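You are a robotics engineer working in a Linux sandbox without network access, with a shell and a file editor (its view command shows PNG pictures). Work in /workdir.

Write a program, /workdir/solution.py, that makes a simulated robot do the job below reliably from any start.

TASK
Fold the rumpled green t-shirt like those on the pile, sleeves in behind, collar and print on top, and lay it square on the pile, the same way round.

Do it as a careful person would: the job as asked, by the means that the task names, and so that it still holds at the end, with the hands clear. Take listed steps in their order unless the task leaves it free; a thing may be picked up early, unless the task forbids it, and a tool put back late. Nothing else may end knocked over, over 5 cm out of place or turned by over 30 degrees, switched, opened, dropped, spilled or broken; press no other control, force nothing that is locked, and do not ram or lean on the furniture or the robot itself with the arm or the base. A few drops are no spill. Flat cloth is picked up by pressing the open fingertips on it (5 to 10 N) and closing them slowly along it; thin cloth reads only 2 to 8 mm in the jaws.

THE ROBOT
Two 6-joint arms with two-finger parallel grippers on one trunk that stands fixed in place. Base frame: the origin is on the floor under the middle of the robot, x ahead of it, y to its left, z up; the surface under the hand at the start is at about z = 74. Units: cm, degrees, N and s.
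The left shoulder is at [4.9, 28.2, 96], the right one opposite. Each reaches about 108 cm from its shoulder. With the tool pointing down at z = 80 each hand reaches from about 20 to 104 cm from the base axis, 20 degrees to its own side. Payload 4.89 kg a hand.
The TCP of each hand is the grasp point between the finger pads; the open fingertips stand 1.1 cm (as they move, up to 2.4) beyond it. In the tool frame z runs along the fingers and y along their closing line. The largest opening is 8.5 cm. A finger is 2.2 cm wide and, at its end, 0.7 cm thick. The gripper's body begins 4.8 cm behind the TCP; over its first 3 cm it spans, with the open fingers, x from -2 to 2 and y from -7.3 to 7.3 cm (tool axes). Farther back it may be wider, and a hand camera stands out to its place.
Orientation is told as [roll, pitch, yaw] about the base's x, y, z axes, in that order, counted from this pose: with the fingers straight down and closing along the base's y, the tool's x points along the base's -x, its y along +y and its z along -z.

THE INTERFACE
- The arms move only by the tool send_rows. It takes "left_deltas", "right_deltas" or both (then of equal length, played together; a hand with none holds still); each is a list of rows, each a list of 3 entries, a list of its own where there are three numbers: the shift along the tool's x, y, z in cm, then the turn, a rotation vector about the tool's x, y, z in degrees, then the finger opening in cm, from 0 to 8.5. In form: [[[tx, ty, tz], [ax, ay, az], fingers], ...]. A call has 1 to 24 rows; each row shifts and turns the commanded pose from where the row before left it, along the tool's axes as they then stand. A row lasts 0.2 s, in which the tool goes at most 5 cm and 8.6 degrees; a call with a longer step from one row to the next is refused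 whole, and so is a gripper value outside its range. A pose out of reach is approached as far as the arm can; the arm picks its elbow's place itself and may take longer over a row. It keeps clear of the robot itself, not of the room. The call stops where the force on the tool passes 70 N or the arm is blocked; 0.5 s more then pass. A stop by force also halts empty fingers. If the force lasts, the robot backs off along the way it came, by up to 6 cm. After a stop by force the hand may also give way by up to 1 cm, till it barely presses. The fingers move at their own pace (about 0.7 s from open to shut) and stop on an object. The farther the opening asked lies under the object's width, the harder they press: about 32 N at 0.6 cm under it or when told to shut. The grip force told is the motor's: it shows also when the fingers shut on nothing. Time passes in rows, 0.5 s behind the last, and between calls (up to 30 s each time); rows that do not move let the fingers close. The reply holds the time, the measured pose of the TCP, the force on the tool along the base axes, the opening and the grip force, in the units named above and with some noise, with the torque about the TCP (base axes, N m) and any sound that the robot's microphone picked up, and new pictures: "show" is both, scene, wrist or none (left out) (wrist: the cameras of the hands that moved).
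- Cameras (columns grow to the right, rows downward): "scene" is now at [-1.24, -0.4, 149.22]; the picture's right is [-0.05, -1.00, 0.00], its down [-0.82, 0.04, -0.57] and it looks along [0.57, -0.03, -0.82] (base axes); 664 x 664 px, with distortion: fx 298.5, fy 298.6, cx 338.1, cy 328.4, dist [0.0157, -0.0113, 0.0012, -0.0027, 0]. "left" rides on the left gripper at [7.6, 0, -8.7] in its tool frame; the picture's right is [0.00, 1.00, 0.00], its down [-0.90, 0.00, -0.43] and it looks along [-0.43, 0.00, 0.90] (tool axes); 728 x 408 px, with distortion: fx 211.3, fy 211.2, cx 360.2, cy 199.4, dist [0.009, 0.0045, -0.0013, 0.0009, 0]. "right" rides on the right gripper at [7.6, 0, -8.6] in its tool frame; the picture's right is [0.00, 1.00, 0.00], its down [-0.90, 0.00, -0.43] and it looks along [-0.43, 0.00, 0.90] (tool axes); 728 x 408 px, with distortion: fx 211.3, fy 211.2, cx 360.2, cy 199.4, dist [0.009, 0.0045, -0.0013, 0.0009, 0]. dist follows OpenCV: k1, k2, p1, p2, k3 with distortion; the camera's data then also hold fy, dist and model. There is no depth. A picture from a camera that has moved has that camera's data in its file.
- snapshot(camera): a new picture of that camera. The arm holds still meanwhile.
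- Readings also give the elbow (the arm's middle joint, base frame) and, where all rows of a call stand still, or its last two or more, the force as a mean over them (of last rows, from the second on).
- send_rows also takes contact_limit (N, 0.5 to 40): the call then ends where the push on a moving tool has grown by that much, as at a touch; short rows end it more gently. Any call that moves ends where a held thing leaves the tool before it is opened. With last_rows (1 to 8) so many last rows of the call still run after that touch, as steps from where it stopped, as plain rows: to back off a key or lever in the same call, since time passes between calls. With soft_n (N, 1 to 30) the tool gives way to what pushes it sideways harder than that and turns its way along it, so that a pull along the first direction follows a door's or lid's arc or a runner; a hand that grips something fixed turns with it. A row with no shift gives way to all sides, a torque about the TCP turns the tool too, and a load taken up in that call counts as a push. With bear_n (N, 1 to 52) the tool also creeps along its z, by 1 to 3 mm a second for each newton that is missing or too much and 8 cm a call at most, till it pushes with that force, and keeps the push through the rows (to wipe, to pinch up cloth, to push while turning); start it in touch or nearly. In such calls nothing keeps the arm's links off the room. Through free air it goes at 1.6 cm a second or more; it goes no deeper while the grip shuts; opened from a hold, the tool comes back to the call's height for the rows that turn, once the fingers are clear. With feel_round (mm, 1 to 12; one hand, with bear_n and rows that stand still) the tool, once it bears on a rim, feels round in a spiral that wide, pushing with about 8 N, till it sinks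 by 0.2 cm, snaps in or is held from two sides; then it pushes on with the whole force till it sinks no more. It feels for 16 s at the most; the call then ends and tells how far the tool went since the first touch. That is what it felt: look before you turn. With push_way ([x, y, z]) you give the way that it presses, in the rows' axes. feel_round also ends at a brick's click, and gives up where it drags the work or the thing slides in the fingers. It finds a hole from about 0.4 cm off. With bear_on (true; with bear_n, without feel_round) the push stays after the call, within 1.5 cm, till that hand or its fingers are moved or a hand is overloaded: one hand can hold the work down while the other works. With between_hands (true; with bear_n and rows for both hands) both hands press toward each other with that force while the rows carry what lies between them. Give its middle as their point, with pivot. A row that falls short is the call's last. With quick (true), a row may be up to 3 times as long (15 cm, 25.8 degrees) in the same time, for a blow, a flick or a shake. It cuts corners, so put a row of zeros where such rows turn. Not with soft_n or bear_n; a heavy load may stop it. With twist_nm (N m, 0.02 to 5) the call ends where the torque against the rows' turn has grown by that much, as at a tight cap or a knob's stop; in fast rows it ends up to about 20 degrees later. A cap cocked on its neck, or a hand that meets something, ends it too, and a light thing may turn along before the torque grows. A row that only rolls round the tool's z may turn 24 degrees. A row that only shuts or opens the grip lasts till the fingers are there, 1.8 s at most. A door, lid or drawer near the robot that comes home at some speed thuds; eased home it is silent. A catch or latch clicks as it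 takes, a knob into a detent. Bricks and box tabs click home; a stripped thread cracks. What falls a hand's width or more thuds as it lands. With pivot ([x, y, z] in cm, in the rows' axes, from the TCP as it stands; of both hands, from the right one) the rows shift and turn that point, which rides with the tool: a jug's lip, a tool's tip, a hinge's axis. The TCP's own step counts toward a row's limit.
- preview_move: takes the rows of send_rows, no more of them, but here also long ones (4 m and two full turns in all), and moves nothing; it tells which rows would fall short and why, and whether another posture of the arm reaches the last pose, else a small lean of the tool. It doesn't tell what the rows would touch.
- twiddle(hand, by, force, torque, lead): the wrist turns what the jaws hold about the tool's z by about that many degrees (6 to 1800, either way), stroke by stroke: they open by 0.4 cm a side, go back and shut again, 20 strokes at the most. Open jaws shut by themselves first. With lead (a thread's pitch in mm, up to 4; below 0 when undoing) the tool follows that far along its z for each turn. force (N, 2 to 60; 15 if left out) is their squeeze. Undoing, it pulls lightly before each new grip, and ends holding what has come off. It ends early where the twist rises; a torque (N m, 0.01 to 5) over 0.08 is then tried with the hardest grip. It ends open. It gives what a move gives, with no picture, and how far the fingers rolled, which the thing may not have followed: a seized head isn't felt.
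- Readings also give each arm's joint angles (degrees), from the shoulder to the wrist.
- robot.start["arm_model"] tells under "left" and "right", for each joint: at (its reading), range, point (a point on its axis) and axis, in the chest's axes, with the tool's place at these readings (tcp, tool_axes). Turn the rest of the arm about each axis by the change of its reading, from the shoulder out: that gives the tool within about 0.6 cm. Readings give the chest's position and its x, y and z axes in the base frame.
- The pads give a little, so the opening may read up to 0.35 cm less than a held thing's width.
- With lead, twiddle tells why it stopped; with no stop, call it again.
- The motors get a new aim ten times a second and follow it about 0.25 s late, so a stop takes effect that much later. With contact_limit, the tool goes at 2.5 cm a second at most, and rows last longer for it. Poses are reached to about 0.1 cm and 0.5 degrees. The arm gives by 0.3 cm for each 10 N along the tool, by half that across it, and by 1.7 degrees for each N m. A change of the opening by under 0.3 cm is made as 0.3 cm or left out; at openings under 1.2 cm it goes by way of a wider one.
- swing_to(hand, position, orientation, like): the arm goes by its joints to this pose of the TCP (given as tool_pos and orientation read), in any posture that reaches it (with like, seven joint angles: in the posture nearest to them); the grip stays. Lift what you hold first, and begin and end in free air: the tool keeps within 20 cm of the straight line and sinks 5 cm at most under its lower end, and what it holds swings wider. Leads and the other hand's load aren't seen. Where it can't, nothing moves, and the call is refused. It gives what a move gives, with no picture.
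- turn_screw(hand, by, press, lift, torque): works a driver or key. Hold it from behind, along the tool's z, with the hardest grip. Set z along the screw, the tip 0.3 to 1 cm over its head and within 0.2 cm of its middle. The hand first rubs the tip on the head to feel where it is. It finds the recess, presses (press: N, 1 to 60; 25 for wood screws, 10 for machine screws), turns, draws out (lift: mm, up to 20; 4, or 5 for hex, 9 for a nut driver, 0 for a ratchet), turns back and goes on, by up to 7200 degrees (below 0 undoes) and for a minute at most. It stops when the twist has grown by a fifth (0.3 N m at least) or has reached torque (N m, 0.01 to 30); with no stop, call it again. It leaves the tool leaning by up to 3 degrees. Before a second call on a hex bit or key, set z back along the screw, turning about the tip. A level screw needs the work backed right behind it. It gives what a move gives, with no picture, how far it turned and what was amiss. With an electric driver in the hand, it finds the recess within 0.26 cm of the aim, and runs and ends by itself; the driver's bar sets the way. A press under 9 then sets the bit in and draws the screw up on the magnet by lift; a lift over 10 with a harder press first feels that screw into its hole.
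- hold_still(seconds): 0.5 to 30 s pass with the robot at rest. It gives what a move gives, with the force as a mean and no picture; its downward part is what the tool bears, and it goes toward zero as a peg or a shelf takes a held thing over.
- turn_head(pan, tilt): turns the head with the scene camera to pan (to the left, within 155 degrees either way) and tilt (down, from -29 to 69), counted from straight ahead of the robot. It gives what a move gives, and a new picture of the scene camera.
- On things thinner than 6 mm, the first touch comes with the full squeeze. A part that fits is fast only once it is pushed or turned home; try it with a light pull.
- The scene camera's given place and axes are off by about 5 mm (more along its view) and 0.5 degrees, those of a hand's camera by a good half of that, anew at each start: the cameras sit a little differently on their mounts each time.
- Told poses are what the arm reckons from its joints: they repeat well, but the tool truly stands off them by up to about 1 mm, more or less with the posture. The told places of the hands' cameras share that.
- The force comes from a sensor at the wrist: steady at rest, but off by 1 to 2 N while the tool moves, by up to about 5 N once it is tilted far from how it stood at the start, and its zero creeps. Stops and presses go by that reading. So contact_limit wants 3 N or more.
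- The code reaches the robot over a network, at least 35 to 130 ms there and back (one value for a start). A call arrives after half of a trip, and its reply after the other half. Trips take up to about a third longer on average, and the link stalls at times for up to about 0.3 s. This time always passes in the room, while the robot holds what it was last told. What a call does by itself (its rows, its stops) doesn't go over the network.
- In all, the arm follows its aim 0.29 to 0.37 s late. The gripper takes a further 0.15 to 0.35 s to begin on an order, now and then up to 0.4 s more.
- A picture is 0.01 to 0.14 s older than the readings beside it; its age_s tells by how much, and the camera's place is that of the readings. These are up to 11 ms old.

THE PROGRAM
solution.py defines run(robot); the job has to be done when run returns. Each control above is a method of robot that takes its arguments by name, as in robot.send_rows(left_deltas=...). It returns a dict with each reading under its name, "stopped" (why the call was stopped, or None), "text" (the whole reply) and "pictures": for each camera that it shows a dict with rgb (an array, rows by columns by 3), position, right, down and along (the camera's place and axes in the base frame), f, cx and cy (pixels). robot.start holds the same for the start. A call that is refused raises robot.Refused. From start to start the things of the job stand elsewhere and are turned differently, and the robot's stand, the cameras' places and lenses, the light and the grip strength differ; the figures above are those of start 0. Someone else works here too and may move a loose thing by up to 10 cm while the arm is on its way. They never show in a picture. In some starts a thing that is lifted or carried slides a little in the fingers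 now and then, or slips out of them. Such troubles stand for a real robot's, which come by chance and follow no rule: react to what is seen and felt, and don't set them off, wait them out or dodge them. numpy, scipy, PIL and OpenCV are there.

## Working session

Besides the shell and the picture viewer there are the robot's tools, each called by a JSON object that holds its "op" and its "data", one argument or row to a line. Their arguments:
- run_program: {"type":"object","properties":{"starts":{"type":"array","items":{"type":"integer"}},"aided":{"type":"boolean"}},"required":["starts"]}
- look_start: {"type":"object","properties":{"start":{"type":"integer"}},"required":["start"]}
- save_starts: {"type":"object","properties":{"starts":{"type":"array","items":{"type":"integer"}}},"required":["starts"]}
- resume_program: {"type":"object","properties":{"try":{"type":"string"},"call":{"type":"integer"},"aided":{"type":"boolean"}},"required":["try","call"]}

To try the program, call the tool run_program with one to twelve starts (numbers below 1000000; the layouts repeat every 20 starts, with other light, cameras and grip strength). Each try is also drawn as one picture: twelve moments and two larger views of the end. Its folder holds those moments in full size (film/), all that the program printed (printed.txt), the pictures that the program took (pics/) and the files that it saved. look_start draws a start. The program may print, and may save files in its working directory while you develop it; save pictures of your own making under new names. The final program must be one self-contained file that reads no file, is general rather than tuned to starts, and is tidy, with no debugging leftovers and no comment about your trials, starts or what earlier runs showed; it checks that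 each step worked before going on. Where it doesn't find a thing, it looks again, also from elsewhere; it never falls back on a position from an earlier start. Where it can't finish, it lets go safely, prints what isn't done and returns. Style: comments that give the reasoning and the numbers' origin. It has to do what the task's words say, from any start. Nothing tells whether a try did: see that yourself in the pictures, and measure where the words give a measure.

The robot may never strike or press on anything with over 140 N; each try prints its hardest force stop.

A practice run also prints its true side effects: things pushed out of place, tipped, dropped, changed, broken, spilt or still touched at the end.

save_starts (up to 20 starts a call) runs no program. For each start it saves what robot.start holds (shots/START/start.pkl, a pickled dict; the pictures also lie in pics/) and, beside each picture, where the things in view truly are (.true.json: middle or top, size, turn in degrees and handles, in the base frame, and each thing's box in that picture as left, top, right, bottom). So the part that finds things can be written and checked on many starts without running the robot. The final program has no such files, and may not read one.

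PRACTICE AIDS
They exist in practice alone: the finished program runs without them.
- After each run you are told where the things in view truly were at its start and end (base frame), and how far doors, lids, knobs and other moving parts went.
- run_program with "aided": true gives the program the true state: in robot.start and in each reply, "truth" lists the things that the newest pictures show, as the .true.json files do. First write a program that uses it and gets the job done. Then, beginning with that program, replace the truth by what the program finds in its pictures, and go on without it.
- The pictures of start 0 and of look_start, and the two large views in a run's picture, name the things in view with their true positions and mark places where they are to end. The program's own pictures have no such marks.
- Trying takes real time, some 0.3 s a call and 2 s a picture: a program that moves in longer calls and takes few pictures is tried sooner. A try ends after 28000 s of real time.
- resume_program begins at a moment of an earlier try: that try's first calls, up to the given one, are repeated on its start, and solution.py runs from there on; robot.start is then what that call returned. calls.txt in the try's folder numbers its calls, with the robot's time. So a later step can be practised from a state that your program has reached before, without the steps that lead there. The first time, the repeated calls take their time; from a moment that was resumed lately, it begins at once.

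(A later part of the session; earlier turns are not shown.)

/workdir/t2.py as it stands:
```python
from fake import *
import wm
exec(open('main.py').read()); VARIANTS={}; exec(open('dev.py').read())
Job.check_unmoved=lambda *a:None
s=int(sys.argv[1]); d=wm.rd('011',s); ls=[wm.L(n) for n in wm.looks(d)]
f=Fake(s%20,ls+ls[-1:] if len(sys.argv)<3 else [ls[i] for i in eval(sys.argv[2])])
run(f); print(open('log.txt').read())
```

View /workdir/v/a.png

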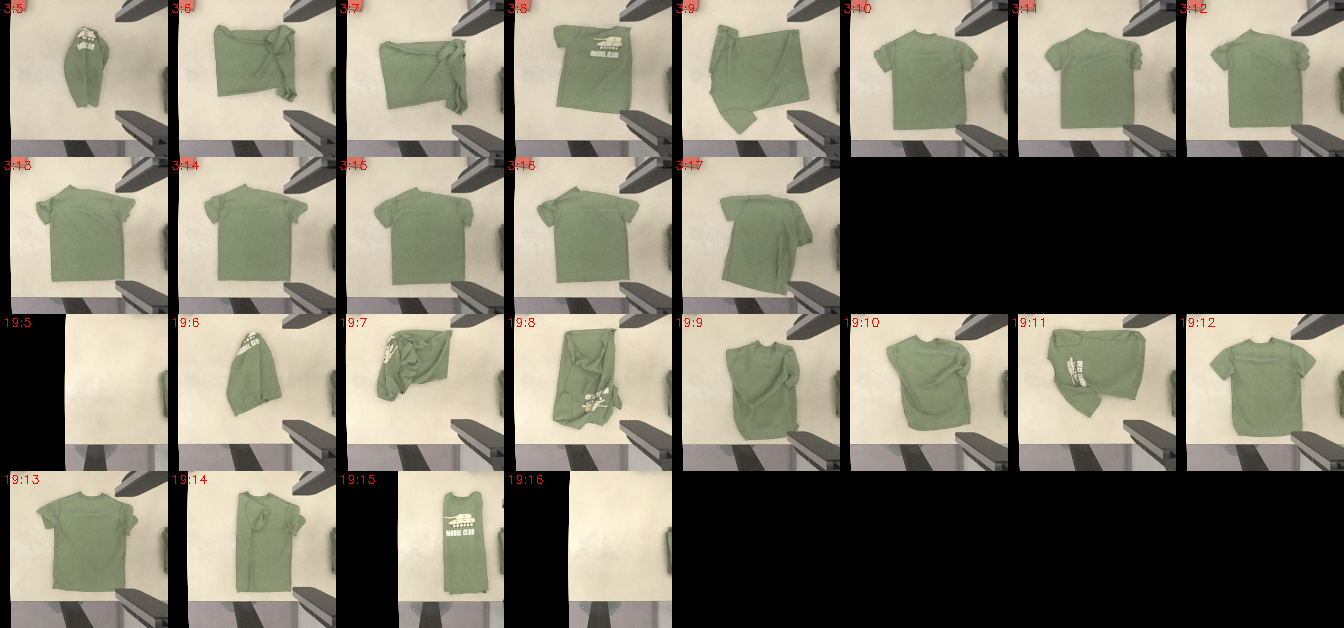

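```bash
cd /workdir && ls && wc -l main.py && cat main.py | sed -n 1,330p
```

```text
cls.py
cls2.py
col.py
col2.py
col3.py
col4.py
col5.py
dev.py
e.py
ev.py
ext.py
fake.py
fin.py
fin2.py
h0.py
hold.py
kin.py
lib0.py
log.txt
m.txt
m2.py
m3.npy
m3.py
m4.py
main.py
main_tug.py
main_v1.py
main_v2.py
main_v3.py
main_v4.py
main_v5.py
main_v6.py
meas.py
mk.sh
mont.py
neat.py
pat.py
pics
prof.py
pv.py
runs
sheet.py
shots
solution.py
sq.py
start0
t.py
t2.out
t2.py
t3.py
tools.py
v
vis0.py
wm.py
x.py
826 main.py
"""Fold the rumpled t-shirt and lay it on the pile.

The shirts on the pile lie print up with their collars away from the robot. The loose one is
  1. lifted by both shoulders and drawn out flat, back up and collar away from the robot,
  2. folded in on the left, sleeve and all,
  3. rolled over onto its right sleeve, which leaves a strip with the print up,
  4. pinched across its middle, so that it hangs in half, and laid on the pile.
After each step the robot looks, and the shape that it sees decides which step is due. A shirt in
none of these shapes is drawn out by its corners till the shoulders can be taken again.

Units are cm, degrees and N. On a shirt, u runs from the hem to the collar and v to the left.
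"""
import math

import cv2
import numpy as np
from scipy.spatial.transform import Rotation

TABLE = 74.0
PILE = 4.1  # The pile's height: two folded shirts, 21.5 wide and 24.4 long.
SIDE = {"left": 1, "right": -1}

# The left half of the flat shirt's outline (u, v), measured from above: hem, cuff, sleeve tip,
# shoulder seam, foot and point of the collar.
HEM, CUFF, TIP = (0, 17.3), (27.8, 21.3), (36.3, 26.9)
SEAM, NECK, COLLAR = (43, 15), (46, 7), (47.7, 5.9)
SLOPE = math.degrees(math.atan2(SEAM[0] - TIP[0], TIP[1] - SEAM[1]))  # Of the sleeve's upper edge.

# The long folds lie this far from the middle. With the bulge of its folds, and shoulders that
# spread a little as it is laid down, the packet then comes out as wide as the pile.
HINGE = 9.6


class Trouble(Exception):
    """A step did not go as planned."""


# ---------------------------------------------------------------- geometry

def unit(angle):
    return np.array([math.cos(math.radians(angle)), math.sin(math.radians(angle))])


def compass(xy):
    return math.degrees(math.atan2(xy[1], xy[0]))


class Frame:
    """Coordinates (u, v) on the table: an origin and the compass angle of u."""

    def __init__(self, origin, angle):
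        self.origin, self.angle = np.array(origin, float), angle
        self.axes = np.array([unit(angle), unit(angle + 90)])

    def uv(self, xy):
        return (np.asarray(xy)[..., :2] - self.origin) @ self.axes.T

    def xy(self, u, v):
        return self.origin + np.array([u, v]) @ self.axes

    def onto(self, us, vs):
        """The frame whose u runs along the line through these points."""
        slope, offset = fit_line(us, vs)
        return Frame(self.xy(0, offset), self.angle + compass((1, slope)))


def fit_line(us, vs):
    """Slope and offset by medians, which a tucked corner or a bulge doesn't sway."""
    us, vs = us[np.isfinite(vs)], vs[np.isfinite(vs)]
    if len(us) < 4:
        return 0, 0
    i, j = np.triu_indices(len(us), len(us) // 3)
    slope = np.median((vs[j] - vs[i]) / (us[j] - us[i]))
    return slope, np.median(vs - slope * us)


def along(line, distances, closed=False):
    """The points at these distances along a line of points."""
    line = np.vstack([line, line[:1]]) if closed else np.array(line, float)
    run = np.append(0, np.cumsum(np.linalg.norm(np.diff(line, axis=0), axis=1)))
    distances = np.mod(distances, run[-1]) if closed else distances
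    return np.stack([np.interp(distances, run, line[:, k]) for k in (0, 1)], -1)


DOWN = np.diag([-1.0, 1.0, -1.0])


def fingers_down(yaw):
    return Rotation.from_euler("z", yaw, degrees=True).as_matrix() @ DOWN


def closing_along(hand, way):
    """Fingers down that close along this compass angle, with the camera on the hand's outer side."""
    return fingers_down(way - 90 * SIDE[hand])


def leaned(lean, way):
    """The turn that swings hanging fingertips by `lean` toward the compass angle `way`."""
    return Rotation.from_rotvec(np.append(unit(way - 90), 0) * lean, degrees=True).as_matrix()


def tip_ahead(opening):
    """How far the fingertips stand beyond the TCP: 2.4 when shut, 1.1 when open, on an arc."""
    return 2.4 - 5.3 * (1 - math.sqrt(1 - ((opening / 2 - 0.5) / 5.7) ** 2))


def reaches(hand, tip, rot):
    """Whether upper arm and forearm (82 cm together) can span this pose with a bent elbow.

    From the arm's model: it swings about an upright axis at (6, +-42) in a plane 13.3 cm aside
    from the wrist, which lies 26.6 cm behind the shut fingertips and 10 cm from the forearm's end.
    """
    wrist = tip - 26.6 * rot[:, 2] - [6, 42 * SIDE[hand], 96]
    aside = math.degrees(math.asin(13.3 / max(math.hypot(*wrist[:2]), 14)))
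    out = np.append(unit(compass(wrist) + SIDE[hand] * aside), 0)
    link = np.cross(rot[:, 2], [-out[1], out[0], 0])
    wrist -= 10 * link / np.linalg.norm(link)
    return math.hypot(wrist @ out, wrist[2]) <= 79.5


def within_reach(hand, tip, rot):
    """The orientation, leaned away from the shoulder just as far as the reach demands."""
    way = compass(tip[:2] - [6, 42 * SIDE[hand]])
    for lean in range(55):
        if reaches(hand, tip, leaned(lean, way) @ rot):
            return leaned(lean, way) @ rot
    raise Trouble(f"the {hand} hand cannot reach {np.round(tip)}")


def at(xy, height, rot, opening=None):
    """A waypoint: the fingertips `height` over the table. No opening: the grip stays."""
    return np.array([xy[0], xy[1], TABLE + height]), rot, opening


def together(*poses):
    """Turn poses for several hands into a list of waypoints for each hand."""
    return {hand: [pose[hand] for pose in poses] for hand in poses[0]}


# ---------------------------------------------------------------- moving

class Arms:
    def __init__(self, robot):
        self.robot, self.read = robot, dict(robot.start)
        self.opening = {hand: min(self.width(hand), 8.5) for hand in SIDE}

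    def width(self, hand):
        return self.read[hand + "_width"]

    def tcp(self, hand):
        return np.array(self.read[hand + "_tool_pos"])

    def rot(self, hand):
        return Rotation.from_euler("xyz", self.read[hand + "_orientation"], degrees=True).as_matrix() @ DOWN

    def tip(self, hand):
        return self.tcp(hand) + self.rot(hand)[:, 2] * tip_ahead(self.opening[hand])

    def send(self, rows, **options):
        """Play rows. False where the call ended early because cloth left the jaws, which may be
        no more than a passing ridge: the caller goes on, and checks the grip afterwards."""
        try:
            self.read.update(self.robot.send_rows(**{hand + "_deltas": r for hand, r in rows.items()}, **options))
        except self.robot.Refused as why:
            raise Trouble(f"a move was refused: {why}")
        self.opening.update({hand: r[-1][2] for hand, r in rows.items()})
        stopped = self.read["stopped"]
        if stopped and "left the tool" not in stopped:
            raise Trouble(stopped)
        return not stopped

    def plan(self, ways, step):
        """The rows for straight lines through the waypoints, the hands in time with each other,
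        and for each row the waypoint that it heads for and where it leaves the TCPs."""
        now = {hand: (self.tcp(hand), self.rot(hand)) for hand in ways}
        opening, rows, track = dict(self.opening), {hand: [] for hand in ways}, []
        for number, goals in enumerate(zip(*ways.values())):
            legs, count = {}, 1
            for hand, (tip, rot, wanted) in zip(ways, goals):
                opening[hand] = opening[hand] if wanted is None else float(wanted)
                rot = within_reach(hand, tip, rot)
                tcp = tip - rot[:, 2] * tip_ahead(opening[hand])
                shift, turn = tcp - now[hand][0], Rotation.from_matrix(now[hand][1].T @ rot).as_rotvec(degrees=True)
                # A row may hold 5 cm and 8.6 degrees.
                count = max(count, math.ceil(np.linalg.norm(shift) / step), math.ceil(np.linalg.norm(turn) / 8.4))
                legs[hand], now[hand] = (*now[hand], shift, turn), (tcp, rot)
            for i in range(count):
                for hand, (_, rot, shift, turn) in legs.items():
                    axes = rot @ Rotation.from_rotvec(turn * i / count, degrees=True).as_matrix()
                    rows[hand].append([(shift @ axes / count).tolist(), (turn / count).tolist(), opening[hand]])
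                track.append((number, np.array([tcp + shift * (i + 1) / count for tcp, _, shift, _ in legs.values()])))
        return rows, track

    def move(self, ways, step=4.5, show="none"):
        """Take the hands through their waypoints at `step` cm a row; returns the pictures at the end."""
        def miss(row):
            return np.linalg.norm(track[row][1] - [self.tcp(hand) for hand in ways], axis=1).max()

        rows, track = self.plan(ways, step)
        for part in np.array_split(np.arange(len(track)), math.ceil(len(track) / 24)):
            if not self.send({hand: r[part[0]:part[-1] + 1] for hand, r in rows.items()},
                             show=show if part[-1] == len(track) - 1 else "none"):
                number = track[min(part, key=miss)][0]
                return self.move({hand: way[number:] for hand, way in ways.items()}, step, show)
            if miss(part[-1]) > 2:
                raise Trouble("a hand fell short of its aim")
        return self.read.get("pictures")

    def shift(self, hands, *offsets):
        """Move by these offsets from where the hands stand, without turning."""
        self.move({hand: [(self.tip(hand) + offset, self.rot(hand), None) for offset in offsets] for hand in hands})

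    def stay(self, hands, openings, **options):
        return self.send({hand: [[[0, 0, 0], [0, 0, 0], float(w)] for w in openings] for hand in hands}, **options)

    def close_on_cloth(self, hands, opening):
        """Bear on the cloth and close slowly, so that the fingertips gather a ridge between them."""
        openings = [opening] * 3 + list(np.arange(opening - 0.4, 0.1, -0.4)) + [0, 0]
        for _ in range(5):
            if self.stay(hands, openings, bear_n=7.5):
                break
            openings = [w for w in openings if w <= max(0, *map(self.width, hands))]
        self.check_grip(hands)

    def check_grip(self, hands):
        """Cloth reads 0.2 to 0.8 cm in the jaws, and empty jaws read 0."""
        for hand in hands:
            if self.width(hand) < 0.1:
                raise Trouble(f"the {hand} hand holds no cloth")

    def shake(self, hands):
        """Cloth can cling to an opened finger. A lift takes it along; a short shake drops it in place."""
        self.send({hand: [[(up * self.rot(hand)[2]).tolist(), [0, 0, 0], self.opening[hand]]
                          for up in (3, 0, -3, 0, 3, 0, -3, 0)] for hand in hands}, quick=True)

    def release(self, hands):
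        """Open a little and draw the fingers out lengthwise, which leaves the cloth as it lies."""
        self.stay(hands, [2.5])
        self.move({hand: [(self.tip(hand) - 3.5 * self.rot(hand)[:, 2], self.rot(hand), None)] for hand in hands})
        self.shake(hands)
        self.shift(hands, (0, 0, 9))


# ---------------------------------------------------------------- seeing

PX = 5  # Pixels to a cm in the plan of the table; the cameras give 3 to 5.
CORNER = np.array([10.0, -80.0])
GRID = np.dstack(np.meshgrid(np.arange(10, 105, 1 / PX), np.arange(-80, 65, 1 / PX), indexing="ij"))


def in_plan(picture, image, z):
    """An image of this camera laid on the plane at height z, and where the camera sees that plane."""
    ray = np.dstack([GRID, np.full(GRID.shape[:2], z)]) - picture["position"]
    depth = np.maximum(ray @ picture["along"], 1e-3)
    x, y = np.clip(ray @ picture["right"] / depth, -3, 3), np.clip(ray @ picture["down"] / depth, -3, 3)
    k1, k2, p1, p2, k3 = picture.get("dist", np.zeros(5))
    r2 = x * x + y * y
    scale = 1 + r2 * (k1 + r2 * (k2 + r2 * k3))
    col = picture["f"] * (x * scale + 2 * p1 * x * y + p2 * (r2 + 2 * x * x)) + picture["cx"]
    row = picture.get("fy", picture["f"]) * (y * scale + p1 * (r2 + 2 * y * y) + 2 * p2 * x * y) + picture["cy"]
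    height, width = image.shape
    seen = (r2 < 4) & (col > 1) & (col < width - 2) & (row > 1) & (row < height - 2)
    if height < width:
        seen &= row < 215  # A hand's camera has the fingers in its picture from row 222 on.
    return cv2.remap(image, col.astype("f4"), row.astype("f4"), cv2.INTER_LINEAR), seen


def greenness(picture):
    """Above 0 on green cloth, and not on its print.

    Ratios of colours ignore shade. 2 log G - log R - log B is 0.4 to 0.55 on the cloth, by the
    camera's cast, and 0.38 less on the table, so the bar is set from the cloth in the picture.
    The other terms rule out blue things and the print, which is nearly twice as light.
    """
    r, g, b = np.log(cv2.GaussianBlur(picture["rgb"].astype("f4"), (0, 0), 0.8) + 6).transpose(2, 0, 1)
    green, yellow = 2 * g - r - b, g - b
    sure = (green > 0.32) & (yellow > 0.2) & (g > 3.8)
    if sure.sum() < 300:
        return np.full_like(g, -1)
    return np.minimum.reduce([green - np.median(green[sure]) + 0.21, 2 * (yellow - np.median(yellow[sure]) + 0.18),
                              0.6 * (np.median(g[sure]) + 0.38 - g)]).astype("f4")


def green_plan(pictures, height):
    """Where there is green at this height over the table, and where the hands' cameras saw.

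    Both hands have to agree, which trims what a raised part hides from one of them. The scene
    camera is coarser and less well placed, so it only fills in what they don't see.
    """
    score = np.full(GRID.shape[:2], np.inf, "f4")
    for hand in SIDE.keys() & pictures.keys():
        green, seen = in_plan(pictures[hand], greenness(pictures[hand]), TABLE + height)
        score[seen] = np.minimum(score, green)[seen]
    close = np.isfinite(score)
    score[~close] = -1
    if "scene" in pictures:
        green, seen = in_plan(pictures["scene"], greenness(pictures["scene"]), TABLE + height)
        score[seen & ~close] = green[seen & ~close]
    mask = (cv2.GaussianBlur(score, (0, 0), 1) > 0).astype("u1")
    return cv2.morphologyEx(mask, cv2.MORPH_OPEN, np.ones((3, 3), "u1")), close


class Patch:
    """One piece of cloth in the plan: its outline, its points and those of a print on it."""

    def __init__(self, contour, green):
        self.outline = contour[:, 0, ::-1] / PX + CORNER
        filled = cv2.drawContours(np.zeros_like(green), [contour], -1, 1, -1)
        hull = cv2.drawContours(np.zeros_like(green), [cv2.convexHull(contour)], -1, 1, -1)
        self.points, self.middle = GRID[filled > 0], GRID[hull > 0].mean(0)
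        # The print covers 75 cm2 and shows as holes in the green. On a folded shirt it runs up to
        # the fold and may open into the outline, so there it is sought within the hull.
        self.face_up = np.sum(filled > green) / PX ** 2 > 25
        self.print = GRID[cv2.erode(hull, np.ones((3 * PX, 3 * PX), "u1")) > green]
        self.shows_print = len(self.print) / PX ** 2 > 25
        rim = cv2.approxPolyDP(self.outline.astype("f4"), 0.25, True)  # Without the pixels' steps.
        self.rim, self.around = rim[::1 if cv2.contourArea(rim, True) < 0 else -1, 0], cv2.arcLength(rim, True)

    def walk(self, distances):
        """The points this far clockwise round the outline, as complex numbers x + iy."""
        return along(self.rim, distances, closed=True) @ [1, 1j]

    def edges(self, frame, us):
        """The right and the left edge (v) at each of these u; nan where there is no cloth."""
        u, v = frame.uv(self.points).T
        cuts = [v[abs(u - line) < 0.3] for line in us]
        return np.array([(cut.min(), cut.max()) if len(cut) else (np.nan, np.nan) for cut in cuts]).T

    def top(self, frame, line, within):
        """The far edge (u) near this v."""
```

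```bash
cd /workdir && python t2.py 51 > t2.out 2>&1; tail t2.out; cat mk.sh; cat dev.py
```

```text
[c30 62s/3] pile [ 58.4 -48. ] 0.0 [22.8 20.8] print [31.2  0.9]
[c33 70s/3] pinched F[0.0, 0.0] l [61.0, -10.7, 0.5] w0.4/0.0 r [61.3, -22.8, 0.5] w0.4/0.0
print shift [-0.  0.]
print shift [1.4 0.4]
[c41 86s/4] packet off 1.2 R [-10.8, -10.8, -11.2, -11.6, -11.6, -11.2, -11.2, -11.0, -10.6, -10.2] L [9.4, 9.4, 9.6, 9.6, 9.8, 10.2, 10.2, 10.2, 10.2, 10.0]
[c41 86s/4] PAT
print shift [1.4 0.4]
[c45 95s/4] packet off 1.2 R [-10.8, -10.8, -11.2, -11.6, -11.6, -11.2, -11.2, -11.0, -10.6, -10.2] L [9.4, 9.4, 9.6, 9.6, 9.8, 10.2, 10.2, 10.2, 10.2, 10.0]
[c45 95s/4] END None

#!/bin/bash
(cat main.py; echo "VARIANTS=$1"; cat dev.py) > solution.py
python -c "import ast;ast.parse(open('/workdir/solution.py').read())" && echo built


# ---- development harness
import time as _t
_IDS={0: 56.35, 1: 50.59, 2: 67.77, 3: 58.87, 4: 55.5, 5: 54.82, 6: 60.36, 7: 65.46, 8: 59.37, 9: 55.72, 10: 65.35, 11: 52.73, 12: 70.62, 13: 57.47, 14: 65.18, 15: 66.61, 16: 66.57, 17: 52.75, 18: 54.16, 19: 58.88}
_S=dict(step=None,moves=0,var={},calls=0)
def _log(a,what,hands=False):
    r=a.read; s=f"[c{_S['calls']} {r['time_s']:.0f}s/{_t.time()-_T0:.0f}] {what}"
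    if hands: s+=' F'+str([r[h+'_contact_force'][1] for h in SIDE])
    if hands: s+=''.join(f" {h[0]} {np.round(a.tip(h)-[0,0,74],1).tolist()} w{r[h+'_width']}/{r[h+'_grip_force']}" for h in SIDE)
    _LOG.append(s); open('log.txt','w').write('\n'.join(_LOG)+'\n')
def _wrap(cls,name,pre=None,post=None):
    f=getattr(cls,name)
    def g(self,*a,**k):
        if pre: pre(self,*a,**k)
        try: out=f(self,*a,**k)
        except Trouble as e:
            if name in('move',): _log(self,f'TROUBLE {e} :: '+' / '.join(l for l in self.read["text"].split('\n') if 'short' in l or 'stopped' in l)[:400],True)
            raise
        if post: post(self,out,*a,**k)
        return out
    setattr(cls,name,g)
def _enter(name):
    def pre(self,*a,**k):
        _S['step']=name; _S['moves']=None; _log(self.arms,name.upper()+(f" frame {a[0].origin.round(1)} {a[0].angle:.1f} edges {self.shirt.edges(a[0],np.arange(2,45,7)).round(1).tolist()}" if a and isinstance(a[0],Frame) else ''))
        if name=='stack': p,sz=self.pile.box(); _log(self.arms,f'pile {p.origin.round(1)} {p.angle:.1f} {sz.round(1)} print {a[0].uv(self.shirt.print).mean(0).round(1)}')
    return pre
for _n in('open_out','fold_left','roll','stack','take_back','put_down','pat'): _wrap(Job,_n,_enter(_n))
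_wrap(Job,'shoulders',post=lambda s,o:_log(s.arms,f'shoulders {bool(o)} face_up {s.shirt.face_up} area {len(s.shirt.points)/25:.0f}'))
def _gripped(s,o,*a,**k): _S['moves']=0; _log(s,'pinched',True)
_wrap(Arms,'close_on_cloth',post=_gripped)
def _rel(s,*a):
    _log(s,'release',True)
    if _S['step']=='fold_left' and _S['var'].get('snap'): s.robot.snapshot(camera='scene'); s.robot.snapshot(camera='left'); _S['calls']+=2
_wrap(Arms,'release',pre=_rel)
_pk=Job.packet
def _pk2(s):
    p=_pk(s)
    if p:
        R,L=p.edges(s.pile.box()[0],np.arange(-10.,9,2)); _log(s.arms,f'packet off {s.off_pile(p.outline).max():.1f} R {R.round(1).tolist()} L {L.round(1).tolist()}')
    return None if _S['var'].pop('back',0) else p
Job.packet=_pk2
def _truth(s,o):
    for t in s.arms.read.get('truth') or []:
        if t['name']=='green t-shirt': _log(s.arms,f"T top {t['top_z']} own {t['own_corners']} neck {t['neck']} size {t.get('size')}")
_wrap(Job,'survey',post=_truth); _wrap(Arms,'move')
_ps=find_print
def find_print(*a):
    r=_ps(*a); _LOG.append(f'print shift {r if r is None else (r-a[1]).round(1)}'); return r
_send=Arms.send
def _send2(self,rows,**o):
    _S['calls']+=1; f=_S['var'].get('slip')
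    if _S['moves'] is not None:
        _S['moves']+=1
        if f and f[0]==_S['step'] and f[1]==_S['moves']:
            _S['var'].pop('slip'); _log(self,f'INJECT {f}')
            n=max(1,int(len(next(iter(rows.values())))*f[3])); _send(self,{h:r[:n] for h,r in rows.items()})
            hs=[h for h in SIDE if h[0] in f[2]]; _send(self,{h:[[[0,0,0],[0,0,0],3.]] for h in hs}); self.shake(hs); _send(self,{h:[[[0,0,0],[0,0,0],0.]] for h in hs})
            return False
    ok=_send(self,rows,**o)
    if not ok: _log(self,'stop '+self.read['stopped'][:70],True)
    return ok
Arms.send=_send2
_move=Arms.move
def _move2(self,ways,step=4.5,show='none'):
    if not(_S['var'].get('film') and _S['step']=='stack' and _S['moves'] is not None and self.opening['left']==0): return _move(self,ways,step,show)
    for i in range(len(ways['left'])): p=_move(self,{h:w[i:i+1] for h,w in ways.items()},step,'both')
    return p
Arms.move=_move2
def _inspect(self):
    pile=self.pile.box()[0]; a=self.arms; rot=leaned(60,-90)@fingers_down(0); xy=pile.xy(4.6,31)
    a.move({'left':[at(xy,25,fingers_down(0),0),at(xy,15,rot),at(xy,5,rot)]},show='wrist')
    a.move({'left':[at(xy,15,rot),at(xy,25,fingers_down(0))]})
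def run(robot):
    global _T0,_LOG
    _T0=_t.time(); _LOG=[]
    i=min(_IDS,key=lambda i:abs(_IDS[i]-robot.start['left_tool_pos'][0]))
    if robot.start['time_s']>0: i='r'
    _S['var']=dict(VARIANTS.get(i,VARIANTS.get('all',{}))); _S['calls']=1; _LOG.append(f"{_S['var']}"); globals().get('K',{}).update(_S['var'].get('K',{}))
    job=Job(robot); Job.TURNS=_S['var'].get('turns',12)
    try:
        if i=='r' and _S['var'].get('strip'): job.survey(); job.look_next_at_pile()
        undone=job.do(); _log(job.arms,f'END {undone}'); print(undone or 'done')
        if not undone: _inspect(job)
    except Exception:
        import traceback; _log(job.arms,traceback.format_exc()[-900:]); print(_LOG[-1][-200:])
```

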